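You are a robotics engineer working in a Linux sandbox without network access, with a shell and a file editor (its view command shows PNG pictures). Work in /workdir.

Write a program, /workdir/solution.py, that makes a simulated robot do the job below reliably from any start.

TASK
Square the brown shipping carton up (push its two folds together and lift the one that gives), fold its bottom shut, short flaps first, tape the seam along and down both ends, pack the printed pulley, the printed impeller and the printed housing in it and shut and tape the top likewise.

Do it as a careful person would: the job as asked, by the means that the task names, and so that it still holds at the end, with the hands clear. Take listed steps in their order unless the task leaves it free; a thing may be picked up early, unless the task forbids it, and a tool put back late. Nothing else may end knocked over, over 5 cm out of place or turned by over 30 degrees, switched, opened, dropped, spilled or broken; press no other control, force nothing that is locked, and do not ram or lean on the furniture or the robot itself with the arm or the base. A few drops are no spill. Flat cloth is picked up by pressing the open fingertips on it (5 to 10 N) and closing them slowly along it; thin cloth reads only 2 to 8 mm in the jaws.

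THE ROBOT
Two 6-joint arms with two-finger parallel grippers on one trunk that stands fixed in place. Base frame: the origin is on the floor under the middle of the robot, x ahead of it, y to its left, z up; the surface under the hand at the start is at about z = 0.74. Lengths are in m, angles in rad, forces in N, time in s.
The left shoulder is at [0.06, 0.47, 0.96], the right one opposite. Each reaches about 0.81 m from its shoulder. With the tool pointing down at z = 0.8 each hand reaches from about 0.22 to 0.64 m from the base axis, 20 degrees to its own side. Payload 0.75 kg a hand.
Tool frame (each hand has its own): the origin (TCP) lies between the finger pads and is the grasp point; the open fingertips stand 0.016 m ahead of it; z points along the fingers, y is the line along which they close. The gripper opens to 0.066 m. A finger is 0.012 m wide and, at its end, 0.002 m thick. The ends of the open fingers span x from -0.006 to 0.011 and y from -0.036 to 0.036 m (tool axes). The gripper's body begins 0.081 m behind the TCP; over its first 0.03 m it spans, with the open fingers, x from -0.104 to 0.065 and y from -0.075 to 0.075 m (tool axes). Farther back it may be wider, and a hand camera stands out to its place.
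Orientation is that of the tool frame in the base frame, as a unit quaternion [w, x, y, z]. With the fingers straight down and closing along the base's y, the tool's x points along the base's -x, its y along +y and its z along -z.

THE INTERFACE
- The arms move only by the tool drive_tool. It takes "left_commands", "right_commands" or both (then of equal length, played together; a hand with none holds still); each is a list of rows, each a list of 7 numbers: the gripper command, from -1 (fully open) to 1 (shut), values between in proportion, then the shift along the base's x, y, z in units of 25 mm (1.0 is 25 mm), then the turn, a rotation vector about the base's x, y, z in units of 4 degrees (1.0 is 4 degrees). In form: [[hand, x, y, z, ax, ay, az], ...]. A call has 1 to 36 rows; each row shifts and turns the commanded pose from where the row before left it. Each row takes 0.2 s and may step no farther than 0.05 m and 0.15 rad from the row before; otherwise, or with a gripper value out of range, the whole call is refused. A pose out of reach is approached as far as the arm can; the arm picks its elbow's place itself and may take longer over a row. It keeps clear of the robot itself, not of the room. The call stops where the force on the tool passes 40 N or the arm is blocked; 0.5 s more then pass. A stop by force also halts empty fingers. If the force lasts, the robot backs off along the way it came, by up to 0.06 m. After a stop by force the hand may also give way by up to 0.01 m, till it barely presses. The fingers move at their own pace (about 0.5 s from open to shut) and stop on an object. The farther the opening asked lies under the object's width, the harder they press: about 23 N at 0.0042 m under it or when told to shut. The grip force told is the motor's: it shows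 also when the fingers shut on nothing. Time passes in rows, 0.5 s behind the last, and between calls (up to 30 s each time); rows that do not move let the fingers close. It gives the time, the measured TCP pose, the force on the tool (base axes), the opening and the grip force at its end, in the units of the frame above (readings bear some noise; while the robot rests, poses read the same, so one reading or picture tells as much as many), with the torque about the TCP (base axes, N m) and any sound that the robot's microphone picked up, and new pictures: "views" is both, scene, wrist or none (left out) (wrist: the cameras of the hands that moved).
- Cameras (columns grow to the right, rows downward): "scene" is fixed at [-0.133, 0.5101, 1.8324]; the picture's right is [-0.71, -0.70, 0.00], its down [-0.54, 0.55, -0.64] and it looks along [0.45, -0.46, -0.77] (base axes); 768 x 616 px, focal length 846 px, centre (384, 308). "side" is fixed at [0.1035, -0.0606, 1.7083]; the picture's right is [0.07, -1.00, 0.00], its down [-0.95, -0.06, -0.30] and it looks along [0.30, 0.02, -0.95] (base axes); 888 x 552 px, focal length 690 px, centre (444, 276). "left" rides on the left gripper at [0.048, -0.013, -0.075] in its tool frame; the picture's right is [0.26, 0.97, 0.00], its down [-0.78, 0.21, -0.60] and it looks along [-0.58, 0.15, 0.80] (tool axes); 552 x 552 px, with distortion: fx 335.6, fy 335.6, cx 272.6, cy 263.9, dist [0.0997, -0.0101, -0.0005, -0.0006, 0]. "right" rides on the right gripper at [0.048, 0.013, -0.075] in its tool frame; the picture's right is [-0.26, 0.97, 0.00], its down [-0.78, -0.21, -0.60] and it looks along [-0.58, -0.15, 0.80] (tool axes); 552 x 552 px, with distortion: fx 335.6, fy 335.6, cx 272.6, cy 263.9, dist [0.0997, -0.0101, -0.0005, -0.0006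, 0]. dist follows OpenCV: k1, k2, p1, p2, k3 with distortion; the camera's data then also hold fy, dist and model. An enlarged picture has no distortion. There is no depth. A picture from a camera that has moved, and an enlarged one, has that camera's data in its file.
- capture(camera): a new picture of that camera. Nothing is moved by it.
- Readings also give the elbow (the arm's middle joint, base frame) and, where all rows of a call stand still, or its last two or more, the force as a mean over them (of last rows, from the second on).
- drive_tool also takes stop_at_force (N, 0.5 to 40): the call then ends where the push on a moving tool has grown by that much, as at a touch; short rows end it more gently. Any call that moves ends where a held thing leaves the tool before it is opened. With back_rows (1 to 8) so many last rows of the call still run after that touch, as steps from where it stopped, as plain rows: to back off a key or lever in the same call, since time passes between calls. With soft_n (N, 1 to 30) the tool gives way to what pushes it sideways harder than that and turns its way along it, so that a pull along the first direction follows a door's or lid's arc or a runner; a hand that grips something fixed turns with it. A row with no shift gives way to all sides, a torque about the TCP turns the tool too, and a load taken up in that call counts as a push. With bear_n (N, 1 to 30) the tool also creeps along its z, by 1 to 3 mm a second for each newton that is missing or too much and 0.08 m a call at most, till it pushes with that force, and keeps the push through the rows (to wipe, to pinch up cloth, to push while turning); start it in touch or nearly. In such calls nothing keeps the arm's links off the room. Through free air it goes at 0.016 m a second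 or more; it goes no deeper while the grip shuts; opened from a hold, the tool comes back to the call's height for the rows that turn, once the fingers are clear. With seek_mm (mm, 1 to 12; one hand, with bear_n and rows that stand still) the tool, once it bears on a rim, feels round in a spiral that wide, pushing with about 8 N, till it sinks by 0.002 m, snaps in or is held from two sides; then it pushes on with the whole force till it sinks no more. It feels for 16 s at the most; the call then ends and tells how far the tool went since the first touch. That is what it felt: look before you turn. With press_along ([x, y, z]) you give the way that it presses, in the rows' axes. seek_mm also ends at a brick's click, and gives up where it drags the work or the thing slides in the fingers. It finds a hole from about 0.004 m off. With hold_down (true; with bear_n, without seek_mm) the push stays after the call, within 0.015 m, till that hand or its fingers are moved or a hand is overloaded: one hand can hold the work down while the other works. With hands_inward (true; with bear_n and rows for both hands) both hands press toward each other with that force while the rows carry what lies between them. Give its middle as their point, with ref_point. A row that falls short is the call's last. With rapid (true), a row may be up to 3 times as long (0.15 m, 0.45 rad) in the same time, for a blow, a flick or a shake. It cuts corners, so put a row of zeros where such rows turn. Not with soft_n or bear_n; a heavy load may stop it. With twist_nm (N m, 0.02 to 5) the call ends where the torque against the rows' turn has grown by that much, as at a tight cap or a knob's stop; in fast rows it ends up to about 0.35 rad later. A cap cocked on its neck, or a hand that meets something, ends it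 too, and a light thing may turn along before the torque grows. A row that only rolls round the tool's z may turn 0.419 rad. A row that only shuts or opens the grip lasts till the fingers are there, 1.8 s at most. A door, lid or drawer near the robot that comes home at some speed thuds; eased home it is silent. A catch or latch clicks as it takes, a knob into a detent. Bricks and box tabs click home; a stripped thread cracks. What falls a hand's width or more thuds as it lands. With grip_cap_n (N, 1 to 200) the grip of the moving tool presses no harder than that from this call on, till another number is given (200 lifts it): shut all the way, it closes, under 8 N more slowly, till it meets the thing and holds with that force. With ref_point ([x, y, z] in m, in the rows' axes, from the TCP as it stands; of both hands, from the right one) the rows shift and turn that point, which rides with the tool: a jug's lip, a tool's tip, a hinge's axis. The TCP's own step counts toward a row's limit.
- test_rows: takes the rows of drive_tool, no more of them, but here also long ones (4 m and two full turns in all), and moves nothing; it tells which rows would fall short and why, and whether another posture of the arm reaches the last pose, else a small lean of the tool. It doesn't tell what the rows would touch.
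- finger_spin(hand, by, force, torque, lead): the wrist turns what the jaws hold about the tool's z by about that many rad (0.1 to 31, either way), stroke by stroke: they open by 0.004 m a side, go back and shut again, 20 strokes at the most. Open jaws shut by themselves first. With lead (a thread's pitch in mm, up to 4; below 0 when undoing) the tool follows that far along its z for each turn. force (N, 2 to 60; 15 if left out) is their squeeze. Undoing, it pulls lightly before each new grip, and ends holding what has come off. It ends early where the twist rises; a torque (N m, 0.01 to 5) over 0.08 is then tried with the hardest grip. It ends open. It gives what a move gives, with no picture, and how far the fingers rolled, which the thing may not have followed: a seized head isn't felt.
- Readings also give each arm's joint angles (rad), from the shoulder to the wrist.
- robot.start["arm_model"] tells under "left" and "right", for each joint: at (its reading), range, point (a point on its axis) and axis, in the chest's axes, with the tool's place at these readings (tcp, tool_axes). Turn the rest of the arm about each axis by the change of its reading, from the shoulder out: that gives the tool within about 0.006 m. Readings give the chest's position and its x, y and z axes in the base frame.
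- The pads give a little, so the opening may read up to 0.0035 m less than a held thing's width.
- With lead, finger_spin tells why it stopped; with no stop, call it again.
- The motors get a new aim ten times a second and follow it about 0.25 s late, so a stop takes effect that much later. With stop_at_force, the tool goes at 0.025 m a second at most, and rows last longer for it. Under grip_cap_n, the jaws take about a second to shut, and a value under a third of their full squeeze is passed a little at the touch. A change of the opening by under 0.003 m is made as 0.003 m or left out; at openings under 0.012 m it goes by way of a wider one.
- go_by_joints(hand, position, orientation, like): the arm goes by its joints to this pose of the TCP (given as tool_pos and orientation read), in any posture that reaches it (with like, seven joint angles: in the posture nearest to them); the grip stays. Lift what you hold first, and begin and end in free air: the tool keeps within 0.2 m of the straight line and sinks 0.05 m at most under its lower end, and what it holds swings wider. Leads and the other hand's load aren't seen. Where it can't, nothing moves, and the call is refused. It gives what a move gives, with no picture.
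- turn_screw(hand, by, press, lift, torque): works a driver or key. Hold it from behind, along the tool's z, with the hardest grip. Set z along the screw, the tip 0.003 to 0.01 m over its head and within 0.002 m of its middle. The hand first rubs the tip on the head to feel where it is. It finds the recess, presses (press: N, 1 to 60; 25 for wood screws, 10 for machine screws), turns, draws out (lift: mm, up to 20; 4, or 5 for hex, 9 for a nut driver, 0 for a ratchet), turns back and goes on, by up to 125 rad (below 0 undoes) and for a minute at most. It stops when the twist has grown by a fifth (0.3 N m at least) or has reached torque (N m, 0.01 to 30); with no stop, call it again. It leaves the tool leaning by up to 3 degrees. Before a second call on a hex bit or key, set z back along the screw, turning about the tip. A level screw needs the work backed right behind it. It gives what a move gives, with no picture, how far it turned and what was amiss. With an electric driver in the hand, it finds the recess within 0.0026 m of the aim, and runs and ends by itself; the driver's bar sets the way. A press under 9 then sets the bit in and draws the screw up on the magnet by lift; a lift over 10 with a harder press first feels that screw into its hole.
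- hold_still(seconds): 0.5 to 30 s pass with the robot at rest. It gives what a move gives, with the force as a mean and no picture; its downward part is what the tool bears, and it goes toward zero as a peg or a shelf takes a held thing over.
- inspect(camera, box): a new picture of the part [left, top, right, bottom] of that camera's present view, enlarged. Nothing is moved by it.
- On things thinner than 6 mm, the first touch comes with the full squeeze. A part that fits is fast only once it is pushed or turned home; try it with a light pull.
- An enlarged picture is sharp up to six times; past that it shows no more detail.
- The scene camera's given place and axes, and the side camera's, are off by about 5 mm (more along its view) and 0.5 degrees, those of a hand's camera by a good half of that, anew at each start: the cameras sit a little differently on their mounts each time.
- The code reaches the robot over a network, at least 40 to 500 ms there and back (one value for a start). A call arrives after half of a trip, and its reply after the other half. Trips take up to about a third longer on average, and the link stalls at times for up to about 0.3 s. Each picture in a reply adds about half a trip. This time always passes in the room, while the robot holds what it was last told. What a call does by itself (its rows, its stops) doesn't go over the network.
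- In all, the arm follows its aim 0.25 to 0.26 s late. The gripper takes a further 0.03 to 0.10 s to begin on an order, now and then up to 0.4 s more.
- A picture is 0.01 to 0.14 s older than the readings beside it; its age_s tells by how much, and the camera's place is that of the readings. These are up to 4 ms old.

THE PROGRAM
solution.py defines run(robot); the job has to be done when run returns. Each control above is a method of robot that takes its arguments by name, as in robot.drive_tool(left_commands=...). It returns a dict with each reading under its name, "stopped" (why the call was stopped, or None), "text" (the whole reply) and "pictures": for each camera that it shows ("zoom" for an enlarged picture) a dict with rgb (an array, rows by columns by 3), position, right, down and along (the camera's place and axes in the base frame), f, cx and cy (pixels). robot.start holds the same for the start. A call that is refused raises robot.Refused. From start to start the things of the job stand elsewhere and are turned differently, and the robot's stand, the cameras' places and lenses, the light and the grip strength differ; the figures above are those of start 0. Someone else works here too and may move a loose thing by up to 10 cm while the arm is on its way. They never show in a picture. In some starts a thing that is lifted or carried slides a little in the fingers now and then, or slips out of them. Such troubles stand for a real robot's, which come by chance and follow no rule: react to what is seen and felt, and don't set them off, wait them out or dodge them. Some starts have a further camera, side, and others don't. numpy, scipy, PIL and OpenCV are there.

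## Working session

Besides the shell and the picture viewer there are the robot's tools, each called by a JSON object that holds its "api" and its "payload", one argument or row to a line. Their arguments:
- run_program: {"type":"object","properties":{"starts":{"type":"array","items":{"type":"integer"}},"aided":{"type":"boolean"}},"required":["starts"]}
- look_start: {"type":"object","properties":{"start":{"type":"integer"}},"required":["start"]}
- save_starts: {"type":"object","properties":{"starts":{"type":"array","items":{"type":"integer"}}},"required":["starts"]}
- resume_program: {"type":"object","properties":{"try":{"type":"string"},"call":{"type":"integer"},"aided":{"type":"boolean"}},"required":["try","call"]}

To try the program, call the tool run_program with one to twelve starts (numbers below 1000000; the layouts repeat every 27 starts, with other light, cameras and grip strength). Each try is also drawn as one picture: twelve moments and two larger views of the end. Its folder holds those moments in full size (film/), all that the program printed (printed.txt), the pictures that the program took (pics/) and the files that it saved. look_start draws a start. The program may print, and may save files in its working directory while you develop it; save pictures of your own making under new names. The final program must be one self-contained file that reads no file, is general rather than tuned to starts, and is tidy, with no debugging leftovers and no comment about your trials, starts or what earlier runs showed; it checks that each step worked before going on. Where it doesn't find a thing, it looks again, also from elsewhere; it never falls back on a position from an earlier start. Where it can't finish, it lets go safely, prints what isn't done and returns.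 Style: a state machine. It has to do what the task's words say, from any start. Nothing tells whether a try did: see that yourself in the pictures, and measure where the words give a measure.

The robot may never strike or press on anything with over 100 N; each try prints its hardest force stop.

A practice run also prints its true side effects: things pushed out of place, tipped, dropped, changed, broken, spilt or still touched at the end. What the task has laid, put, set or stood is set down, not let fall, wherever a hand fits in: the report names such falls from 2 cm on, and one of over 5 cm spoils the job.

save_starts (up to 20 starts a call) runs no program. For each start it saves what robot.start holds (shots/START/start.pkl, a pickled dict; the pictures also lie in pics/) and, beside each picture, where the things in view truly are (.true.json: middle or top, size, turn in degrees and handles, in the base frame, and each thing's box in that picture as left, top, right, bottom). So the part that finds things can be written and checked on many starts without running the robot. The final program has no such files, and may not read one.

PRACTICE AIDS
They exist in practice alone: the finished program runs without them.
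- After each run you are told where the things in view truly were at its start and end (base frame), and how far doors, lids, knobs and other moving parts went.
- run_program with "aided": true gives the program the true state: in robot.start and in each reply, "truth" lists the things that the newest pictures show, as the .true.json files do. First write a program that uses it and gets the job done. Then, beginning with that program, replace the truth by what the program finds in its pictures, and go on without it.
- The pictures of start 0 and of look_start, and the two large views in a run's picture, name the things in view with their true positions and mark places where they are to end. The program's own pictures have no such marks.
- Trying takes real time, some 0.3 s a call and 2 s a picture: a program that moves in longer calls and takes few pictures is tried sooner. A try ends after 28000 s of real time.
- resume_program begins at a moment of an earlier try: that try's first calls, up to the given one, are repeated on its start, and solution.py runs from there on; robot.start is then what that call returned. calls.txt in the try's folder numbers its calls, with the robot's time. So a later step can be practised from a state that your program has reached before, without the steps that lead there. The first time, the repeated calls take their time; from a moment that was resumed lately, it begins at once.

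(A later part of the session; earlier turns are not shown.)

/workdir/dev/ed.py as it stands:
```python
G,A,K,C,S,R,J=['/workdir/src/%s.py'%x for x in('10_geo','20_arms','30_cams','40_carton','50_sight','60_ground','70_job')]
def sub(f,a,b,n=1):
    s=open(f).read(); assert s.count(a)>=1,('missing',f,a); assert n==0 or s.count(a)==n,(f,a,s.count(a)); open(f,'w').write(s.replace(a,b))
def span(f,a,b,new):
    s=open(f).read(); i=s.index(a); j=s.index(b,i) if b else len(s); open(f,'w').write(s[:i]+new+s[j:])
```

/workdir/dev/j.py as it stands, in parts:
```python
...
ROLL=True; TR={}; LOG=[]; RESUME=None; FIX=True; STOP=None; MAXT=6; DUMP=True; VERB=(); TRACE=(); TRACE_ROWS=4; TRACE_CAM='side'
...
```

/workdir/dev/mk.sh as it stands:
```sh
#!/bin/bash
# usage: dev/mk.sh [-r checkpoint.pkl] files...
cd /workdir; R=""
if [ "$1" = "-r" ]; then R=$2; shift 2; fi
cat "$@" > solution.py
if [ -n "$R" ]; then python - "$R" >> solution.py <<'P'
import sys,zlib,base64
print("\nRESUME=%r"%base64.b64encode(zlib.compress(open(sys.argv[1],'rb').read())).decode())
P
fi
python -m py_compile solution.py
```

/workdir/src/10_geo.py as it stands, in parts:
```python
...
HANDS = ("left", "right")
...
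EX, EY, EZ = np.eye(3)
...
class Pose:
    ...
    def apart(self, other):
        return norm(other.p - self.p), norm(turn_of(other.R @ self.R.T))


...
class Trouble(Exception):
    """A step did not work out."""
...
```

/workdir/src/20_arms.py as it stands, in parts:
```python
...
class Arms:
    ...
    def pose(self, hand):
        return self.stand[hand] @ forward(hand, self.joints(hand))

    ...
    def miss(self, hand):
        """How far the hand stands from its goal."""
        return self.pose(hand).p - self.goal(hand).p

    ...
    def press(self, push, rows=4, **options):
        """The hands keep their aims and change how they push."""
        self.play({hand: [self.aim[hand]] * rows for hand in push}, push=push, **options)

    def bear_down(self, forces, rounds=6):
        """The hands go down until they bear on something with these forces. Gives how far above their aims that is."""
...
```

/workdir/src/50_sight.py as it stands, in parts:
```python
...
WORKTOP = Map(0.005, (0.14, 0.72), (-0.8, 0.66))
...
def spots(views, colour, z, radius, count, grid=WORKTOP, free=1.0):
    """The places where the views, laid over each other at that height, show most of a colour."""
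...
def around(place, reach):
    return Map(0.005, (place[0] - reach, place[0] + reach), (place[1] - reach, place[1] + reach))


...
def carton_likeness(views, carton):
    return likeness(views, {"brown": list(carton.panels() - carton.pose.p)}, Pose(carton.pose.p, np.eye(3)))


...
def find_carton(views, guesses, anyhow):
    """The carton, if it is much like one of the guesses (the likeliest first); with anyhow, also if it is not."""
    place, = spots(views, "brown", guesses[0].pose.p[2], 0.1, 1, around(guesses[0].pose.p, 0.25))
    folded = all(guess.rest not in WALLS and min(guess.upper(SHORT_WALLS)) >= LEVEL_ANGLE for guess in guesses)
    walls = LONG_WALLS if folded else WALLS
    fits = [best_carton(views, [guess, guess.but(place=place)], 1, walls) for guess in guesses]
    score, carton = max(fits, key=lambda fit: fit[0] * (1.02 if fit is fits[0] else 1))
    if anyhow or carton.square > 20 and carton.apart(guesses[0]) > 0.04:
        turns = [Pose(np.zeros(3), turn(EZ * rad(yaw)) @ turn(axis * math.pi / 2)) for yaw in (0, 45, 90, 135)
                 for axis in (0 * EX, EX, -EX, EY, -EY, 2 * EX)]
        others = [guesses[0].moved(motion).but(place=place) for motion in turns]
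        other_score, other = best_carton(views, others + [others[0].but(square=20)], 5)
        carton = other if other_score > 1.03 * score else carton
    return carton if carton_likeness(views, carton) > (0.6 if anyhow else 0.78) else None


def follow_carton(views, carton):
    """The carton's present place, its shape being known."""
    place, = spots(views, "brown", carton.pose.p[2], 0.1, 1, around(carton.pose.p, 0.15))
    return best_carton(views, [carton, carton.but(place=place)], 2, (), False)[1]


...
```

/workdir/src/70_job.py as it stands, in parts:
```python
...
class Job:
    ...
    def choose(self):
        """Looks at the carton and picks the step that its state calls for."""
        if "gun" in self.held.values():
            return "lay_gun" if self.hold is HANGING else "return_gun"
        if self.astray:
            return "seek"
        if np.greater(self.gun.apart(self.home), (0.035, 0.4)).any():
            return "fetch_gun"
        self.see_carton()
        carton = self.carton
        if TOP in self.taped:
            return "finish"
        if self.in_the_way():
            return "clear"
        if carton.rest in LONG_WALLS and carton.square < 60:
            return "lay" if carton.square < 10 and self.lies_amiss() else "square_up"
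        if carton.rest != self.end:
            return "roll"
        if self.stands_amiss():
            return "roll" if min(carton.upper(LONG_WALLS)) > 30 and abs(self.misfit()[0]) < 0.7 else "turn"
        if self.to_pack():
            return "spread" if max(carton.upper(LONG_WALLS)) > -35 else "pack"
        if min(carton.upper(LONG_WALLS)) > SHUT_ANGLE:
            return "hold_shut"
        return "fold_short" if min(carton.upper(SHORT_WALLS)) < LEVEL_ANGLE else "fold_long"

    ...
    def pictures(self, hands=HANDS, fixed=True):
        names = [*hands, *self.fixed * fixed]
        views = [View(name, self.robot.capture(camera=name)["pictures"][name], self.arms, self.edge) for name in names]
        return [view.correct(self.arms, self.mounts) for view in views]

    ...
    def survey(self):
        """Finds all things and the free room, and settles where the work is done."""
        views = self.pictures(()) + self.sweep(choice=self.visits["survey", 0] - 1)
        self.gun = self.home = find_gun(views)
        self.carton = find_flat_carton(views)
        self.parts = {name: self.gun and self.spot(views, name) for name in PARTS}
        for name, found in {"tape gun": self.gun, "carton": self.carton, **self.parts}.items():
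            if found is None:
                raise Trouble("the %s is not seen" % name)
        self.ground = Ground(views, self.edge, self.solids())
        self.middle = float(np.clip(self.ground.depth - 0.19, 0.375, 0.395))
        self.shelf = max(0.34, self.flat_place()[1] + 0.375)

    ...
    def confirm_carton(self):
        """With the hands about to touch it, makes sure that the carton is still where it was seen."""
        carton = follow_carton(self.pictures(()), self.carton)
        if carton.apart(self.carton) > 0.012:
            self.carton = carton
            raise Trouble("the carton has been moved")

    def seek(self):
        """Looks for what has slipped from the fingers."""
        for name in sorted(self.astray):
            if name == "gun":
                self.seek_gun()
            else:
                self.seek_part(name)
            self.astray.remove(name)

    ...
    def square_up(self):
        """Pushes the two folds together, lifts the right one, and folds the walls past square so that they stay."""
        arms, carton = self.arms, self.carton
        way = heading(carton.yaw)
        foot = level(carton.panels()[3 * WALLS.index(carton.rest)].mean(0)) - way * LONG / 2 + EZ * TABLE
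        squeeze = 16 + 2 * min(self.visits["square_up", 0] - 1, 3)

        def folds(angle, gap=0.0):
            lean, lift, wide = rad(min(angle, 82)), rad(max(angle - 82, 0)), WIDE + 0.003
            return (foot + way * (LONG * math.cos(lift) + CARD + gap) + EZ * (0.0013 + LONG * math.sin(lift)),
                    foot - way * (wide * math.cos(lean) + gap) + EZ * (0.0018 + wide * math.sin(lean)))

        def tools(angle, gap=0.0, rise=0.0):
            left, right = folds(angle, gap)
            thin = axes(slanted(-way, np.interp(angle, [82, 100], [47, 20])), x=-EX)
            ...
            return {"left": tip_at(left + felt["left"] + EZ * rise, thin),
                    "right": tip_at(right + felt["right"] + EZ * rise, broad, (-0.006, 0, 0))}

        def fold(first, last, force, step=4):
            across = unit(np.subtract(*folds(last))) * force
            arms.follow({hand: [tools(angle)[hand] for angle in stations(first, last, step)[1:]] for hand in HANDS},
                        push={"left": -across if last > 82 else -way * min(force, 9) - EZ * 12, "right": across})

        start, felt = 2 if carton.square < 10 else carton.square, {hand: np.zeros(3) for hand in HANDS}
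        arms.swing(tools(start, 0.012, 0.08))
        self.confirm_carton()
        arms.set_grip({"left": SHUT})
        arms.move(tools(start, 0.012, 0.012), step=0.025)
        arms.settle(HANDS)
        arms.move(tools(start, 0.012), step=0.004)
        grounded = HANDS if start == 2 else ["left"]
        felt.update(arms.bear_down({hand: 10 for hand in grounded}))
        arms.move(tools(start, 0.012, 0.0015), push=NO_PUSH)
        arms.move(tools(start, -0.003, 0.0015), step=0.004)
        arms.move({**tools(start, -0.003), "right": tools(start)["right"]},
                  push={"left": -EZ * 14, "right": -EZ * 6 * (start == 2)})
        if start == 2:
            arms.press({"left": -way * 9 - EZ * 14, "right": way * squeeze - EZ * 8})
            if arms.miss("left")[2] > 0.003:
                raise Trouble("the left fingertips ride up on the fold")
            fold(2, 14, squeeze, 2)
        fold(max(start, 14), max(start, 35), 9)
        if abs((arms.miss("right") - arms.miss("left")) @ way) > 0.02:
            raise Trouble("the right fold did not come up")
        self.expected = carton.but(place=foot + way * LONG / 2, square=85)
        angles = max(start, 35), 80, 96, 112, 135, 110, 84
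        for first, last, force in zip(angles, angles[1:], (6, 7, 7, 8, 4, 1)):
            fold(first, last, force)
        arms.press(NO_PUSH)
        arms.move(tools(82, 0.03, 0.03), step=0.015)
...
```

```bash
cd /workdir; cp -r src bak/src_078; cat > /tmp/e.py <<'E'
exec(open('/workdir/dev/ed.py').read())
span(J,'        carton = follow_carton(self.pictures(()), self.carton)','    def seek(self):','''        views = self.pictures(())
        carton = follow_carton(views, self.carton)
        better = carton_likeness(views, carton) > max(carton_likeness(views, self.carton) + 0.04, 0.5)
        if better and carton.apart(self.carton) > 0.012:
            self.expected = carton
            raise Trouble("the carton has been moved")

''')
span(S,'    place, = spots(views, "brown", guesses[0].pose.p[2], 0.1, 1, around','    folded = all','''    grid = WORKTOP if anyhow else around(guesses[0].pose.p, 0.25)
    place, = spots(views, "brown", guesses[0].pose.p[2], 0.1, 1, grid)
''')
E
python /tmp/e.py; grep -n "self.expected" src/70_job.py | cut -c1-170; cat > dev/x_sq.py <<'E'
FIX=False; MAXT=3; ROLL=0; TRACE=('square_up',); TRACE_ROWS=3
def STOP(J,name):
    return name=='roll' or name!='choose' and J.visits[name,len(J.taped)]>4
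E
dev/mk.sh -r runs/078_start328/ck_141_square_up.pkl src/*.py dev/j.py dev/x_sq.py
```

```text
34:        self.carton = self.expected = self.ground = self.gun = self.home = self.hold = self.seam = None
199:        guesses, views = [guess for guess in (self.expected, self.carton) if guess], []
208:        self.carton, self.expected = carton, None
220:            self.expected = carton
245:        heights = stamp(heights, self.expected.panels() if self.expected else [])
476:        self.expected, *_ = (carton.moved(path[-1] @ path[0].inverse()) for path in paths.values())
526:        self.expected = carton.but(place=foot + way * LONG / 2, square=85)
565:        self.expected = turned
625:        self.expected = carton.but(place=carton.pose.p + shift, yaw=carton.yaw + angle)
675:        self.expected = self.carton.but(flaps={(wall, self.carton.rest): 90 for wall in SHORT_WALLS})
696:        self.expected = self.carton.but(flaps={(wall, TOP): -47 for wall in LONG_WALLS})
743:        self.carton = self.expected = seen
957:        self.expected = self.carton.but(taped=self.taped + (self.end,))
```

{"api": "resume_program", "payload": {
  "try": "078_start328",
  "call": 141,
  "aided": true
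}}

```text
start 328: the program ran to its end; ended at 373 s after 172 calls; force stops 0; side effects: none; picture: runs/079_start328/film.png
truly, at the start (base frame, m): brown shipping carton middle [0.382, -0.112, 0.742], turned -118.0 degrees; printed pulley middle [0.311, 0.222, 0.755], turned -98.0 degrees; brown shipping carton inside top [0.342, -0.091, 0.818], turned -118.0 degrees; printed impeller middle [0.63, 0.123, 0.754], turned -161.0 degrees; printed housing middle [0.314, 0.147, 0.757], turned -171.0 degrees; brown shipping carton left bottom flap middle [0.323, -0.041, 0.748], turned to 0.0 degrees (shut 90.0, open 0.0); brown shipping carton front bottom flap middle [0.303, -0.07, 0.742], turned to 0.0 degrees (shut 90.0, open 0.0); brown shipping carton left wall middle [0.398, -0.081, 0.748], turned to 2.0 degrees (shut 90.0, open 0.0); brown shipping carton back wall middle [0.312, -0.244, 0.751], turned to 178.0 degrees (shut 90.0, open 0.0); brown shipping carton back bottom flap middle [0.233, -0.203, 0.751], turned to 0.0 degrees (shut 90.0, open 0.0); brown shipping carton left top flap middle [0.473, -0.12, 0.748], turned to 0.0 degrees (shut 90.0, open 0.0); brown shipping carton front top flap middle [0.46, -0.153, 0.742], turned to 0.0 degrees (shut 90.0, open 0.0); brown shipping carton right bottom flap middle [0.22, -0.236, 0.744], turned to -0.0 degrees (shut 90.0, open 0.0); brown shipping carton right wall middle [0.295, -0.276, 0.744], turned to 2.0 degrees (shut 90.0, open 0.0); brown shipping carton back top flap middle [0.391, -0.286, 0.751], turned to 0.0 degrees (shut 90.0, open 0.0); brown shipping carton right top flap middle [0.371, -0.315, 0.744], turned to -0.0 degrees (shut 90.0, open 0.0)
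truly, at the end (base frame, m): brown shipping carton middle [0.466, 0.048, 0.742], turned -98.0 degrees; printed pulley middle [0.341, 0.341, 0.755], turned -98.0 degrees; brown shipping carton inside top [0.422, 0.054, 0.818], turned -98.0 degrees; printed impeller middle [0.253, 0.36, 0.754], turned 79.0 degrees; printed housing middle [0.383, 0.42, 0.757], turned -105.0 degrees; brown shipping carton left bottom flap middle [0.387, 0.097, 0.764], turned to -1.0 degrees (shut 90.0, open 0.0); brown shipping carton back bottom flap middle [0.358, -0.084, 0.782], turned to 0.3 degrees (shut 90.0, open 0.0); brown shipping carton left wall middle [0.471, 0.086, 0.764], turned to 14.0 degrees (shut 90.0, open 0.0); brown shipping carton right bottom flap middle [0.357, -0.122, 0.76], turned to -0.2 degrees (shut 90.0, open 0.0); brown shipping carton front bottom flap middle [0.378, 0.06, 0.742], turned to 0.9 degrees (shut 90.0, open 0.0); red scrap tray middle [0.488, 0.392, 0.754], turned -89.0 degrees; brown shipping carton back wall middle [0.446, -0.096, 0.782], turned to 166.0 degrees (shut 90.0, open 0.0); brown shipping carton left top flap middle [0.555, 0.074, 0.764], turned to 0.1 degrees (shut 90.0, open 0.0); brown shipping carton right wall middle [0.441, -0.133, 0.76], turned to 14.0 degrees (shut 90.0, open 0.0); brown shipping carton front top flap middle [0.554, 0.037, 0.742], turned to 0.3 degrees (shut 90.0, open 0.0); thumb nut middle [0.424, 0.587, 0.834], turned -90.0 degrees
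truly, parts that move: brown shipping carton left bottom flap turns from 90 (shut) to 0 (open) degrees: 0 at the start, -1.1 to 0 on the way, -1 at the end; brown shipping carton front bottom flap turns from 90 (shut) to 0 (open) degrees: 0 at the start, 0 to 1.2 on the way, 0.9 at the end; brown shipping carton left wall turns from 90 (shut) to 0 (open) degrees: 2 at the start, 2 to 54.9 on the way, 14 at the end; brown shipping carton back wall turns from 90 (shut) to 0 (open) degrees: 178 at the start, 125.1 to 178 on the way, 166 at the end; brown shipping carton back bottom flap turns from 90 (shut) to 0 (open) degrees: 0 at the start, 0 to 0.3 on the way, 0.3 at the end; brown shipping carton left top flap turns from 90 (shut) to 0 (open) degrees: 0 at the start, 0 to 0.1 on the way, 0.1 at the end; brown shipping carton front top flap turns from 90 (shut) to 0 (open) degrees: 0 at the start, 0 to 0.4 on the way, 0.3 at the end; brown shipping carton right bottom flap turns from 90 (shut) to 0 (open) degrees: -0 at the start, -0.2 to -0 on the way, -0.2 at the end
END square_up #313 t=372 troubles 2
```

```bash
cd /workdir; cut -c1-190 runs/079_start328/log.txt | head -75
```

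```text
>square_up #141 t=212
  #151 l[384 161 739] m[ 0  0 -2] P[ 0  0 -8] r[ 399 -244  745] m[2 0 1] P[ 0  0 -8] front(385,-40) y92 sq8  
  #153 l[385 160 739] m[ 1  0 -2] P[  0   0 -10] r[ 398 -244  744] m[2 1 1] P[  0   0 -10] front(385,-40) y92 sq8  
  #155 l[385 160 739] m[1 0 0] P[  0   0 -10] r[ 398 -244  744] m[2 1 1] P[  0   0 -10] front(385,-40) y92 sq8  
  #159 l[386 146 739] m[1 1 0] P[  0   0 -14] r[ 398 -230  745] m[2 3 0] P[ 0  0 -6] front(385,-40) y92 sq8  
  #161 l[386 146 740] m[1 0 1] P[  0  -7 -14] r[ 390 -220  745] m[-6 12  1] P[ 0 13 -8] front(382,-40) y92 sq8  
  #163 l[386 146 740] m[1 0 1] P[  0  -9 -14] r[ 390 -220  746] m[-5 13  1] P[-1 18 -8] front(382,-40) y92 sq8  
  #165 l[383 149 739] m[-1  0 -1] P[  0  -9 -13] r[ 385 -214  763] m[-10  17   2] P[-1 18 -5] front(379,-35) y92 sq15  
  #167 l[383 148 740] m[-1  0  0] P[  0  -9 -12] r[ 384 -207  782] m[-11  21   6] P[-1 18 -2] front(378,-31) y92 sq23  
  #169 l[379 145 740] m[-6 -4  0] P[  0  -9 -12] r[ 386 -197  807] m[-10  22   5] P[ 0 13 -2] front(379,-28) y92 sq34  
  #171 l[377 143 739] m[-8 -5  0] P[  0  -9 -12] r[ 388 -191  827] m[-7 14  1] P[ 0  9 -2] front(381,-26) y92 sq36  
  #173 l[377 143 739] m[-8 -5  0] P[  0  -8 -12] r[ 387 -174  850] m[-7 12  1] P[ 0  8 -2] front(381,-17) y92 sq45 TILT3  
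  #175 l[376 143 740] m[-8 -5  0] P[  0  -7 -12] r[ 388 -152  869] m[-6 10  1] P[ 0  7 -3] front(381,-7) y92 sq54 TILT5  
  #177 l[377 143 739] m[-8 -5  0] P[  0  -7 -12] r[ 386 -124  880] m[-7 11 -1] P[ 0  6 -3] front(381,-4) y93 sq36 TILT20  
  #179 l[377 143 739] m[-8 -5  0] P[  0  -6 -12] r[386 -97 887] m[-6  8 -2] P[ 0  5 -3] front(380,3) y92 sq33 TILT25  
  #181 l[374 137 776] m[-10  -8  -2] P[ 0 -6 -1] r[381 -89 888] m[-10  11  -2] P[ 0  6 -3] front(377,-7) y92 sq32 TILT24  
  #183 l[378 132 795] m[-7 -9  2] P[ 0 -6  3] r[381 -90 885] m[-11  10  -4] P[ 0  6 -3] front(379,-15) y92 sq32 TILT22  
  #185 l[384 126 832] m[-1  0 -4] P[ 0 -7  2] r[391 -98 888] m[-1  1 -1] P[ 0  7 -2] front(386,-27) y92 sq40 TILT13  
  #187 l[393 124 844] m[ 7  5 -6] P[ 0 -7  1] r[ 397 -104  887] m[ 5 -4 -2] P[ 0  7 -1] front(392,-32) y91 sq42 TILT10  
  #189 l[407 116 876] m[21 23 -9] P[ 0 -7  0] r[ 406 -116  885] m[ 14 -17  -4] P[0 7 0] front(402,-44) y89 sq48  
  #191 l[428 107 904] m[ 41  46 -11] P[ 0 -8 -1] r[ 417 -126  880] m[ 25 -28  -9] P[0 8 1] front(417,-57) y87 sq52 TILT7  
square_up: stopped in row 3 (left hand): the arm was blocked (hand on something outside); the commanded pose is now the measured one
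    find #208 front(466,13) y80 sq14 | true front(461,12) y80 sq13 d7 
>square_up #208 t=272
  #218 l[499 209 739] m[-2  0 -3] P[ 0  0 -8] r[ 430 -186  775] m[-1  0 -1] P[0 0 0] front(461,12) y80 sq13  
  #220 l[499 209 739] m[-2  0 -2] P[  0   0 -10] r[ 430 -186  774] m[-1  0 -2] P[0 0 0] front(461,12) y80 sq13  
  #222 l[500 209 739] m[-1  0  0] P[  0   0 -10] r[ 430 -186  774] m[-1  1 -1] P[0 0 0] front(461,12) y80 sq13  
  #226 l[499 198 739] m[ 1  4 -1] P[  0   0 -14] r[ 433 -173  776] m[0 2 0] P[0 0 0] front(460,12) y80 sq13  
  #228 l[499 197 739] m[0 1 0] P[ -1  -4 -13] r[ 432 -154  805] m[-3 11  3] P[ 1  4 -1] front(460,12) y80 sq13  
  #230 l[498 196 739] m[-1  0 -1] P[ -2  -9 -12] r[ 428 -131  828] m[-9 20  3] P[ 2  9 -2] front(460,12) y80 sq13  
  #232 l[497 196 739] m[-1 -1  0] P[ -1  -8 -12] r[ 432 -114  851] m[-9 17  3] P[ 1  8 -2] front(460,12) y80 sq13  
  #234 l[497 196 738] m[-2 -1 -1] P[ -1  -7 -12] r[436 -92 872] m[-8 17  6] P[ 1  7 -3] front(460,12) y80 sq13  
  #236 l[497 196 738] m[-1 -1 -1] P[ -1  -7 -12] r[441 -69 881] m[-8 13  1] P[ 1  6 -3] front(460,12) y80 sq13  
  #238 l[497 196 738] m[-1  0 -1] P[ -1  -6 -12] r[447 -42 888] m[-8 11  0] P[ 1  5 -3] front(460,12) y80 sq13  
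  #240 l[483 176 777] m[-15 -18  -1] P[-1 -6 -1] r[444 -36 887] m[-12  12  -1] P[ 1  6 -3] front(457,-6) y83 sq14  
  #242 l[488 169 799] m[-10 -21   6] P[-1 -6  3] r[442 -34 887] m[-14  14  -1] P[ 1  6 -3] front(457,-6) y83 sq14  
  #244 l[481 153 836] m[-14 -22   1] P[-1 -7  2] r[442 -33 889] m[-14  15   0] P[ 1  7 -2] front(457,-6) y83 sq14  
  #246 l[480 147 850] m[-14 -21   1] P[-1 -7  1] r[441 -32 888] m[-14  15   0] P[ 1  7 -1] front(457,-6) y83 sq14  
  #248 l[472 120 886] m[-17 -23   1] P[-1 -7  0] r[442 -31 892] m[-13  16   4] P[1 7 0] front(457,-6) y83 sq14  
  #250 l[464  87 913] m[-19 -24  -2] P[-1 -8 -1] r[442 -29 893] m[-14  17   5] P[1 8 1] front(457,-6) y83 sq14  
  #252 l[475 123 888] m[-14 -17   1] P[-1 -6  0] r[446 -32 891] m[-10  15   3] P[1 6 0] front(457,-6) y83 sq14  
  #254 l[483 151 855] m[-10 -14   1] P[-1 -4  1] r[449 -37 888] m[-7 10 -1] P[ 1  4 -1] front(457,-6) y83 sq14  
  #256 l[487 159 845] m[ -7 -12   3] P[-1 -4  1] r[451 -39 887] m[-5  8 -1] P[ 1  4 -1] front(457,-6) y83 sq14  
  #258 l[496 180 803] m[-1 -8  0] P[ 0 -3  1] r[454 -43 886] m[-2  4 -3] P[ 0  3 -1] front(457,-6) y83 sq14  
  #260 l[495 191 757] m[-4 -4 -4] P[ 0 -1  1] r[455 -46 886] m[ 0  2 -2] P[ 0  1 -1] front(457,-6) y83 sq14  
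  #262 l[495 193 744] m[-3 -3 -3] P[ 0 -1  1] r[457 -47 886] m[ 2  1 -2] P[ 0  1 -1] front(457,-6) y83 sq14  
  #264 l[496 195 743] m[-3 -2 -4] P[0 0 0] r[457 -47 887] m[ 2  1 -1] P[0 0 0] front(457,-6) y83 sq14  
    find #273 front(462,-4) y83 sq15 | true front(457,-6) y83 sq14 d7 
>square_up #273 t=330
  #283 l[487 194 739] m[ 1  2 -3] P[ 0  0 -8] r[ 435 -205  775] m[-3  0 -3] P[0 0 0] front(457,-6) y83 sq14  
  #285 l[487 194 738] m[ 0  2 -3] P[  0   0 -10] r[ 436 -206  775] m[-2 -1 -3] P[0 0 0] front(457,-6) y83 sq14  
  #287 l[486 194 738] m[ 0  2 -1] P[  0   0 -10] r[ 436 -206  775] m[-2 -1 -3] P[0 0 0] front(457,-6) y83 sq14  
  #291 l[489 181 738] m[4 3 0] P[  0   0 -14] r[ 440 -192  777] m[ 0  2 -1] P[0 0 0] front(457,-6) y83 sq14  
  #293 l[488 180 739] m[4 0 1] P[ -1  -5 -13] r[ 436 -167  809] m[-5 15  1] P[ 1  5 -1] front(457,-6) y83 sq14  
  #295 l[488 180 738] m[4 0 0] P[ -1  -9 -12] r[ 432 -149  828] m[-11  22   2] P[ 1  9 -2] front(457,-6) y83 sq14  
square_up: the right fold did not come up
    find #313 front(462,-22) y83 sq15 | true front(456,-24) y82 sq14 d8 
>square_up #313 t=372
HALT
END #313 t=372 cpu=21 mem=212
```

View /workdir/runs/079_start328/film.png

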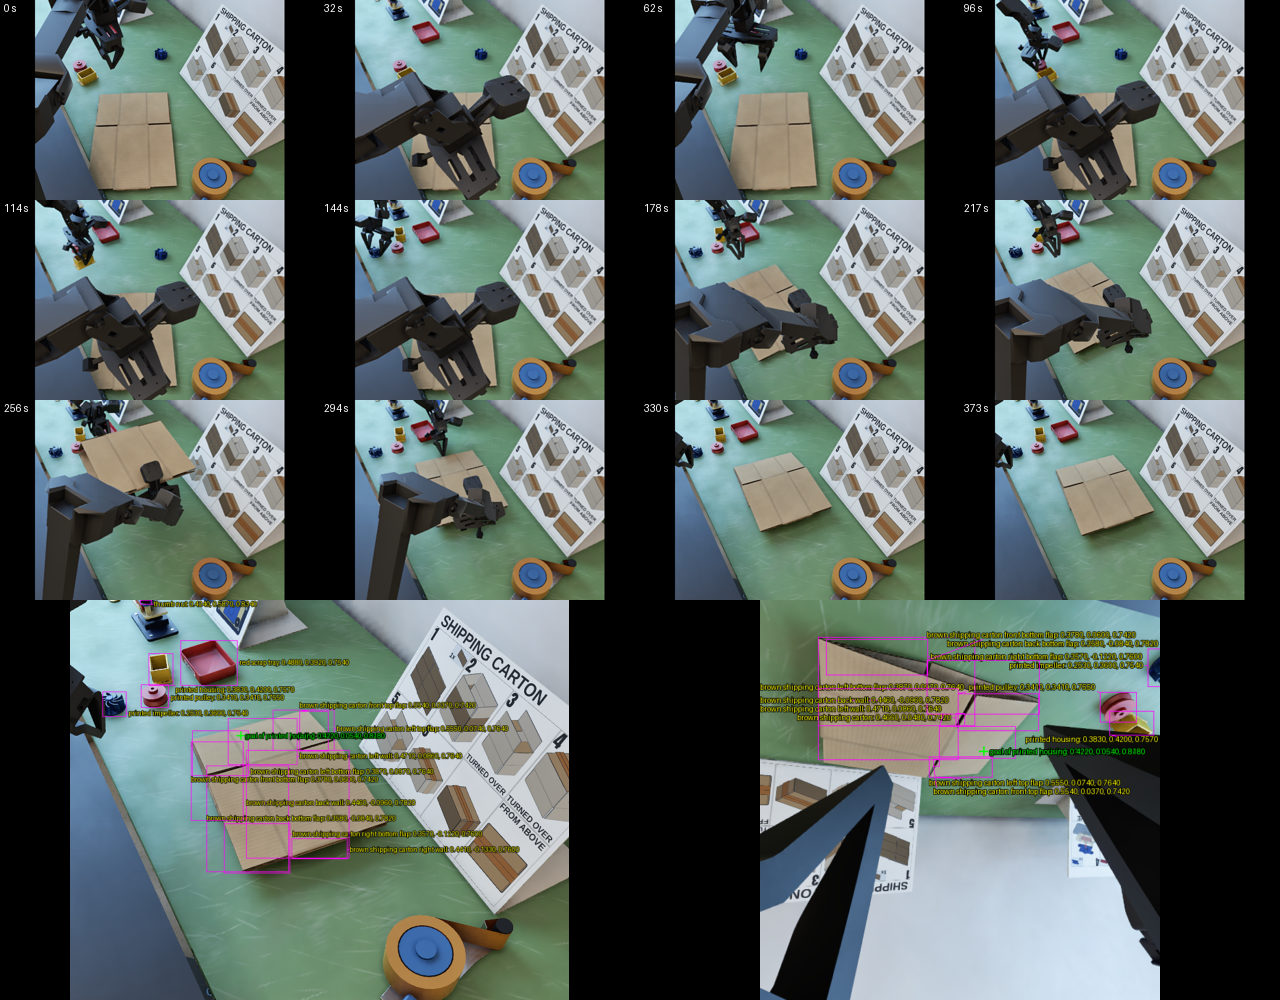

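```bash
cd /workdir; cat > /tmp/e.py <<'E'
exec(open('/workdir/dev/ed.py').read())
sub(J,'"lay" if carton.square < 10 and','"lay" if carton.square < 25 and')
sub(J,'''        squeeze = 16 + 2 * min(self.visits["square_up", 0] - 1, 3)
''','''        flat = carton.square < 5
        start, felt = 2 if flat else carton.square, {"left": np.zeros(3), "right": -EZ * 0.003 * (not flat)}
        squeeze = np.interp(start, [2, 14], [16 + 2 * min(self.visits["square_up", 0] - 1, 3), 9])
''')
sub(J,'''        start, felt = 2 if carton.square < 10 else carton.square, {hand: np.zeros(3) for hand in HANDS}
''','')
sub(J,'''        grounded = HANDS if start == 2 else ["left"]
        felt.update(arms.bear_down({hand: 10 for hand in grounded}))
''','''        felt.update(arms.bear_down({hand: 10 for hand in (HANDS if flat else ["left"])}))
''')
span(J,'                  push={"left": -EZ * 14, "right": -EZ * 6 * (start == 2)})','        fold(max(start, 14), max','''                  push={"left": -EZ * 14, "right": -EZ * 6 * flat})
        arms.press({"left": -way * 9 - EZ * 14, "right": way * squeeze - EZ * 8 * flat})
        if arms.miss("left")[2] > 0.003:
            raise Trouble("the left fingertips ride up on the fold")
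        fold(start, max(start, 14), squeeze, 2)
''')
E
python /tmp/e.py; dev/mk.sh -r runs/078_start328/ck_141_square_up.pkl src/*.py dev/j.py dev/x_sq.py
```

```text
(no output)
```

{"api": "resume_program", "payload": {
  "try": "078_start328",
  "call": 141,
  "aided": true
}}

```text
start 328: the program ran to its end; ended at 273 s after 71 calls; force stops 0; side effects: none; picture: runs/080_start328/film.png
truly, at the start (base frame, m): brown shipping carton middle [0.382, -0.112, 0.742], turned -118.0 degrees; printed pulley middle [0.311, 0.222, 0.755], turned -98.0 degrees; brown shipping carton inside top [0.342, -0.091, 0.818], turned -118.0 degrees; printed impeller middle [0.63, 0.123, 0.754], turned -161.0 degrees; printed housing middle [0.314, 0.147, 0.757], turned -171.0 degrees; brown shipping carton left bottom flap middle [0.323, -0.041, 0.748], turned to 0.0 degrees (shut 90.0, open 0.0); brown shipping carton front bottom flap middle [0.303, -0.07, 0.742], turned to 0.0 degrees (shut 90.0, open 0.0); brown shipping carton left wall middle [0.398, -0.081, 0.748], turned to 2.0 degrees (shut 90.0, open 0.0); brown shipping carton back wall middle [0.312, -0.244, 0.751], turned to 178.0 degrees (shut 90.0, open 0.0); brown shipping carton back bottom flap middle [0.233, -0.203, 0.751], turned to 0.0 degrees (shut 90.0, open 0.0); brown shipping carton left top flap middle [0.473, -0.12, 0.748], turned to 0.0 degrees (shut 90.0, open 0.0); brown shipping carton front top flap middle [0.46, -0.153, 0.742], turned to 0.0 degrees (shut 90.0, open 0.0); brown shipping carton right bottom flap middle [0.22, -0.236, 0.744], turned to -0.0 degrees (shut 90.0, open 0.0); brown shipping carton right wall middle [0.295, -0.276, 0.744], turned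 to 2.0 degrees (shut 90.0, open 0.0); brown shipping carton back top flap middle [0.391, -0.286, 0.751], turned to 0.0 degrees (shut 90.0, open 0.0); brown shipping carton right top flap middle [0.371, -0.315, 0.744], turned to -0.0 degrees (shut 90.0, open 0.0)
truly, at the end (base frame, m): brown shipping carton middle [0.38, 0.031, 0.742], turned -90.0 degrees; printed pulley middle [0.341, 0.341, 0.755], turned -98.0 degrees; printed impeller middle [0.253, 0.36, 0.754], turned 79.0 degrees; printed housing middle [0.383, 0.42, 0.757], turned -105.0 degrees; brown shipping carton back bottom flap middle [0.291, 0.013, 0.894], turned to 0.0 degrees (shut 90.0, open 0.0); brown shipping carton left wall middle [0.379, 0.134, 0.818], turned to 83.2 degrees (shut 90.0, open 0.0); brown shipping carton left bottom flap middle [0.294, 0.134, 0.818], turned to 0.0 degrees (shut 90.0, open 0.0); brown shipping carton back wall middle [0.38, 0.014, 0.894], turned to 96.8 degrees (shut 90.0, open 0.0); brown shipping carton right bottom flap middle [0.296, -0.09, 0.818], turned to -0.0 degrees (shut 90.0, open 0.0); brown shipping carton left top flap middle [0.464, 0.135, 0.818], turned to 0.0 degrees (shut 90.0, open 0.0); brown shipping carton back top flap middle [0.469, 0.014, 0.894], turned to 0.0 degrees (shut 90.0, open 0.0); brown shipping carton right wall middle [0.381, -0.089, 0.818], turned to 83.2 degrees (shut 90.0, open 0.0); brown shipping carton front bottom flap middle [0.291, 0.031, 0.742], turned to 0.4 degrees (shut 90.0, open 0.0); red scrap tray middle [0.49, 0.38, 0.754], turned -90.0 degrees; brown shipping carton right top flap middle [0.466, -0.089, 0.818], turned to -0.0 degrees (shut 90.0, open 0.0); brown shipping carton front top flap middle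 [0.469, 0.032, 0.742], turned to 0.1 degrees (shut 90.0, open 0.0)
truly, parts that move: brown shipping carton left bottom flap turns from 90 (shut) to 0 (open) degrees: 0 at the start, 0 to 0 on the way, 0 at the end; brown shipping carton front bottom flap turns from 90 (shut) to 0 (open) degrees: 0 at the start, 0 to 0.4 on the way, 0.4 at the end; brown shipping carton left wall turns from 90 (shut) to 0 (open) degrees: 2 at the start, 2 to 135 on the way, 83.2 at the end; brown shipping carton back wall turns from 90 (shut) to 0 (open) degrees: 178 at the start, 45 to 178 on the way, 96.8 at the end; brown shipping carton back bottom flap turns from 90 (shut) to 0 (open) degrees: 0 at the start, 0 to 0 on the way, 0 at the end; brown shipping carton left top flap turns from 90 (shut) to 0 (open) degrees: 0 at the start, 0 to 0 on the way, 0 at the end; brown shipping carton front top flap turns from 90 (shut) to 0 (open) degrees: 0 at the start, 0 to 0.1 on the way, 0.1 at the end; brown shipping carton right bottom flap turns from 90 (shut) to 0 (open) degrees: -0 at the start, -0 to -0 on the way, -0 at the end
END roll #212 t=272 troubles 0
```

```bash
cd /workdir; cut -c1-190 runs/080_start328/log.txt | head -45
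```

```text
>square_up #141 t=212
  #151 l[384 161 739] m[ 0  1 -2] P[ 0  0 -8] r[ 399 -242  762] m[3 1 1] P[0 0 0] front(385,-40) y92 sq8  
  #153 l[384 161 739] m[ 0  1 -2] P[  0   0 -10] r[ 399 -242  762] m[3 1 1] P[0 0 0] front(385,-40) y92 sq8  
  #155 l[385 161 740] m[1 1 0] P[  0   0 -10] r[ 399 -242  762] m[3 1 1] P[0 0 0] front(385,-40) y92 sq8  
  #159 l[385 146 739] m[0 1 0] P[  0   0 -14] r[ 397 -229  761] m[1 2 0] P[0 0 0] front(385,-40) y92 sq8  
  #161 l[385 146 740] m[1 1 0] P[  0  -7 -14] r[ 394 -223  763] m[-1  7  2] P[0 9 0] front(385,-39) y92 sq8  
  #163 l[385 146 740] m[1 1 0] P[  0  -9 -14] r[ 395 -223  764] m[-1  8  3] P[ 0 12  0] front(385,-39) y92 sq9  
  #165 l[383 148 739] m[-1  0 -1] P[  0  -9 -12] r[ 394 -219  776] m[-1 10  4] P[ 0 12 -1] front(383,-35) y92 sq14  
  #167 l[383 148 740] m[-1  0  0] P[  0  -9 -12] r[ 395 -209  804] m[ 0 10  6] P[ 0 11 -2] front(382,-30) y92 sq25  
  #169 l[382 148 740] m[-3  0  0] P[  0  -9 -12] r[ 393 -196  828] m[-2  9  5] P[ 0  9 -2] front(381,-24) y92 sq35  
  #171 l[380 148 740] m[-4 -1  0] P[  0  -8 -12] r[ 392 -177  849] m[-2  8  4] P[ 0  8 -2] front(381,-15) y92 sq46  
  #173 l[380 147 740] m[-5 -1  0] P[  0  -7 -12] r[ 392 -153  869] m[-2  9  6] P[ 0  7 -3] front(381,-3) y92 sq58  
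  #175 l[380 147 740] m[-5 -1  0] P[  0  -7 -12] r[ 392 -126  884] m[-1  8  7] P[ 0  6 -3] front(381,11) y92 sq70  
  #177 l[379 148 739] m[-5  0 -1] P[  0  -6 -12] r[390 -98 892] m[-2  8  7] P[ 0  5 -3] front(380,25) y92 sq82  
  #179 l[378 142 774] m[-6 -3 -3] P[ 0 -6 -1] r[387 -90 892] m[-4 10  6] P[ 0  6 -3] front(379,26) y92 sq95 TILT10  
  #181 l[383 138 795] m[-2 -4  2] P[ 0 -6  3] r[389 -91 892] m[-3  9  7] P[ 0  6 -3] front(379,24) y92 sq100 TILT15  
  #183 l[382 122 836] m[-4 -4  0] P[ 0 -7  2] r[387 -89 891] m[-5 10  6] P[ 0  7 -2] front(379,17) y92 sq112 TILT26  
  #185 l[382 112 853] m[-4 -7  4] P[ 0 -7  1] r[387 -88 891] m[-5 11  6] P[ 0  7 -1] front(379,12) y92 sq118 TILT31  
  #187 l[380  83 888] m[ -6 -10   2] P[ 0 -7  0] r[381 -87 887] m[-11  13   2] P[0 7 0] front(378,-1) y93 sq132 TILT42  
  #189 l[389  61 914] m[ 2  0 -2] P[ 0 -8 -1] r[391 -98 884] m[-1  1 -1] P[0 8 1] front(384,-18) y90 sq135 TILT52  
  #191 l[377  83 887] m[-9 -8 -1] P[ 0 -6  0] r[385 -88 888] m[-7 11  3] P[0 6 0] front(374,-2) y93 sq131 TILT42  
  #193 l[378 110 855] m[-7 -6  0] P[ 0 -4  1] r[388 -92 885] m[-3  7  0] P[ 0  4 -1] front(375,10) y92 sq118 TILT31  
  #195 l[380 117 844] m[-5 -5  1] P[ 0 -4  1] r[388 -93 885] m[-3  7 -1] P[ 0  4 -1] front(376,13) y92 sq114 TILT28  
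  #197 l[380 136 803] m[-5 -3 -1] P[ 0 -3  1] r[390 -95 884] m[-1  5 -1] P[ 0  3 -1] front(377,21) y92 sq101 TILT16  
  #199 l[385 145 762] m[ 0 -3  0] P[ 0 -1  1] r[392 -97 884] m[ 0  3 -1] P[ 0  1 -1] front(380,24) y90 sq89 TILT5  
  #201 l[385 146 748] m[ 0 -2  1] P[ 0 -1  1] r[394 -98 884] m[ 2  2 -2] P[ 0  1 -1] front(380,23) y90 sq84  
  #203 l[385 146 748] m[ 1 -2  1] P[0 0 0] r[393 -98 886] m[2 3 0] P[0 0 0] front(380,24) y90 sq84  
    find #212 front(386,24) y91 sq84 | true front(380,22) y90 sq83 d7 
>roll #212 t=272
HALT
END #212 t=272 cpu=18 mem=213
```

```bash
cd /workdir; ls runs/079_start328/ck_*; head -3 runs/079_start328/calls.txt; tail -3 runs/079_start328/calls.txt; ls runs/078_start328/ck_* | tail -14
```

```text
runs/079_start328/ck_141_square_up.pkl
runs/079_start328/ck_203_choose.pkl
runs/079_start328/ck_208_square_up.pkl
runs/079_start328/ck_268_choose.pkl
runs/079_start328/ck_273_square_up.pkl
runs/079_start328/ck_308_choose.pkl
runs/079_start328/ck_313_square_up.pkl
1 4.4 s drive_tool
2 8.3 s drive_tool
3 11.3 s drive_tool
311 372.1 s capture
312 372.4 s capture
313 372.6 s capture
runs/078_start328/ck_136_choose.pkl
runs/078_start328/ck_141_square_up.pkl
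runs/078_start328/ck_171_choose.pkl
runs/078_start328/ck_176_square_up.pkl
runs/078_start328/ck_200_choose.pkl
runs/078_start328/ck_205_square_up.pkl
runs/078_start328/ck_228_choose.pkl
runs/078_start328/ck_233_square_up.pkl
runs/078_start328/ck_257_choose.pkl
runs/078_start328/ck_262_square_up.pkl
runs/078_start328/ck_286_choose.pkl
runs/078_start328/ck_291_square_up.pkl
runs/078_start328/ck_315_choose.pkl
runs/078_start328/ck_320_square_up.pkl
```

```bash
cd /workdir; sed -i 's/TRACE_ROWS=3/TRACE_ROWS=6/' dev/x_sq.py; dev/mk.sh -r runs/078_start328/ck_171_choose.pkl src/*.py dev/j.py dev/x_sq.py
```

```text
(no output)
```

{"api": "resume_program", "payload": {
  "try": "078_start328",
  "call": 171,
  "aided": true
}}

```text
start 328: the program ran to its end; ended at 331 s after 68 calls; force stops 0; side effects: none; picture: runs/081_start328/film.png
truly, at the start (base frame, m): brown shipping carton middle [0.382, -0.112, 0.742], turned -118.0 degrees; printed pulley middle [0.311, 0.222, 0.755], turned -98.0 degrees; brown shipping carton inside top [0.342, -0.091, 0.818], turned -118.0 degrees; printed impeller middle [0.63, 0.123, 0.754], turned -161.0 degrees; printed housing middle [0.314, 0.147, 0.757], turned -171.0 degrees; brown shipping carton left bottom flap middle [0.323, -0.041, 0.748], turned to 0.0 degrees (shut 90.0, open 0.0); brown shipping carton front bottom flap middle [0.303, -0.07, 0.742], turned to 0.0 degrees (shut 90.0, open 0.0); brown shipping carton left wall middle [0.398, -0.081, 0.748], turned to 2.0 degrees (shut 90.0, open 0.0); brown shipping carton back wall middle [0.312, -0.244, 0.751], turned to 178.0 degrees (shut 90.0, open 0.0); brown shipping carton back bottom flap middle [0.233, -0.203, 0.751], turned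 to 0.0 degrees (shut 90.0, open 0.0); brown shipping carton left top flap middle [0.473, -0.12, 0.748], turned to 0.0 degrees (shut 90.0, open 0.0); brown shipping carton front top flap middle [0.46, -0.153, 0.742], turned to 0.0 degrees (shut 90.0, open 0.0); brown shipping carton right bottom flap middle [0.22, -0.236, 0.744], turned to -0.0 degrees (shut 90.0, open 0.0); brown shipping carton right wall middle [0.295, -0.276, 0.744], turned to 2.0 degrees (shut 90.0, open 0.0); brown shipping carton back top flap middle [0.391, -0.286, 0.751], turned to 0.0 degrees (shut 90.0, open 0.0); brown shipping carton right top flap middle [0.371, -0.315, 0.744], turned to -0.0 degrees (shut 90.0, open 0.0)
truly, at the end (base frame, m): brown shipping carton middle [0.39, 0.01, 0.742], turned -92.0 degrees; printed pulley middle [0.341, 0.341, 0.755], turned -98.0 degrees; printed impeller middle [0.253, 0.36, 0.754], turned 79.0 degrees; printed housing middle [0.383, 0.42, 0.757], turned -105.0 degrees; brown shipping carton back bottom flap middle [0.3, -0.013, 0.893], turned to 0.2 degrees (shut 90.0, open 0.0); brown shipping carton left bottom flap middle [0.309, 0.112, 0.818], turned to -1.0 degrees (shut 90.0, open 0.0); brown shipping carton left wall middle [0.394, 0.109, 0.818], turned to 79.8 degrees (shut 90.0, open 0.0); brown shipping carton right bottom flap middle [0.301, -0.112, 0.817], turned to 0.0 degrees (shut 90.0, open 0.0); brown shipping carton back wall middle [0.389, -0.016, 0.893], turned to 100.2 degrees (shut 90.0, open 0.0); brown shipping carton left top flap middle [0.479, 0.105, 0.818], turned to 0.0 degrees (shut 90.0, open 0.0); brown shipping carton back top flap middle [0.478, -0.02, 0.893], turned to 0.0 degrees (shut 90.0, open 0.0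); brown shipping carton right wall middle [0.386, -0.115, 0.817], turned to 79.8 degrees (shut 90.0, open 0.0); brown shipping carton front bottom flap middle [0.301, 0.013, 0.742], turned to 0.8 degrees (shut 90.0, open 0.0); red scrap tray middle [0.49, 0.38, 0.754], turned -90.0 degrees; brown shipping carton right top flap middle [0.47, -0.118, 0.817], turned to 0.0 degrees (shut 90.0, open 0.0); brown shipping carton front top flap middle [0.479, 0.007, 0.742], turned to 0.2 degrees (shut 90.0, open 0.0)
truly, parts that move: brown shipping carton left bottom flap turns from 90 (shut) to 0 (open) degrees: 0 at the start, -1 to 0 on the way, -1 at the end; brown shipping carton front bottom flap turns from 90 (shut) to 0 (open) degrees: 0 at the start, 0 to 1.2 on the way, 0.8 at the end; brown shipping carton left wall turns from 90 (shut) to 0 (open) degrees: 2 at the start, 2 to 135 on the way, 79.8 at the end; brown shipping carton back wall turns from 90 (shut) to 0 (open) degrees: 178 at the start, 45 to 178 on the way, 100.2 at the end; brown shipping carton back bottom flap turns from 90 (shut) to 0 (open) degrees: 0 at the start, 0 to 0.2 on the way, 0.2 at the end; brown shipping carton left top flap turns from 90 (shut) to 0 (open) degrees: 0 at the start, 0 to 0.1 on the way, 0 at the end; brown shipping carton front top flap turns from 90 (shut) to 0 (open) degrees: 0 at the start, 0 to 0.3 on the way, 0.2 at the end; brown shipping carton right bottom flap turns from 90 (shut) to 0 (open) degrees: -0 at the start, -0.2 to -0 on the way, 0 at the end
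END roll #239 t=330 troubles 0
```

```bash
cd /workdir; cut -c1-190 runs/081_start328/log.txt | head -45
```

```text
    find #176 front(469,18) y84 sq13 | true front(464,16) y84 sq11 d7 
>lay #176 t=260
    find #191 front(399,-59) y87 sq4 | true front(393,-59) y87 sq2 d7 
>square_up #191 t=280
  #200 l[408 143 739] m[ 0  1 -2] P[  0   0 -10] r[ 391 -262  745] m[2 1 1] P[  0   0 -10] front(393,-59) y87 sq2  
  #202 l[408 143 739] m[0 1 0] P[  0   0 -10] r[ 391 -262  744] m[2 1 1] P[  0   0 -10] front(393,-59) y87 sq2  
  #206 l[408 128 740] m[1 1 0] P[  0   0 -14] r[ 392 -248  745] m[2 3 0] P[ 0  0 -6] front(393,-59) y87 sq2  
  #208 l[408 129 739] m[1 2 0] P[  0  -9 -14] r[ 388 -242  745] m[-1  9  0] P[ 1 20 -8] front(392,-57) y87 sq3  
  #210 l[406 133 739] m[-1  4  0] P[  0  -9 -12] r[ 383 -232  780] m[-7 14  4] P[ 1 20 -2] front(392,-50) y87 sq16  
  #212 l[401 128 739] m[-6 -2  0] P[  0  -9 -12] r[ 390 -214  831] m[-1  9  4] P[ 0  9 -2] front(391,-43) y88 sq37  
  #214 l[401 128 739] m[-6 -2  0] P[  0  -7 -12] r[ 391 -173  870] m[-2  8  3] P[ 0  7 -3] front(392,-23) y88 sq59  
  #216 l[400 128 739] m[-7 -2  0] P[  0  -6 -12] r[ 394 -116  892] m[-1  9  3] P[ 0  5 -3] front(394,5) y88 sq83  
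  #218 l[402 116 796] m[-5 -7  4] P[ 0 -6  3] r[ 393 -110  892] m[-3  9  3] P[ 0  6 -3] front(393,3) y88 sq101 TILT15  
  #220 l[402  91 853] m[-4 -9  4] P[ 0 -7  1] r[ 392 -108  893] m[-3 10  4] P[ 0  7 -1] front(393,-9) y87 sq119 TILT31  
  #222 l[406  43 911] m[ 3  1 -4] P[ 0 -8 -1] r[ 396 -115  891] m[0 2 2] P[0 8 1] front(397,-37) y86 sq135 TILT51  
  #224 l[398  90 853] m[-7 -7 -1] P[ 0 -4  1] r[ 393 -110  893] m[-3  8  4] P[ 0  4 -1] front(390,-10) y87 sq118 TILT31  
  #226 l[400  98 841] m[-6 -6 -2] P[ 0 -4  1] r[ 394 -111  892] m[-2  7  3] P[ 0  4 -1] front(391,-7) y87 sq114 TILT27  
  #228 l[406 125 760] m[-1 -3 -1] P[ 0 -1  1] r[ 397 -118  888] m[ 1  1 -1] P[ 0  1 -1] front(390,3) y88 sq85  
  #230 l[409 128 748] m[ 2 -2  1] P[ 0 -1  1] r[ 398 -118  888] m[ 2  1 -1] P[ 0  1 -1] front(390,3) y88 sq85  
    find #239 front(396,-2) y88 sq80 | true front(390,-3) y88 sq80 d7 
>roll #239 t=330
HALT
END #239 t=330 cpu=21 mem=210
```

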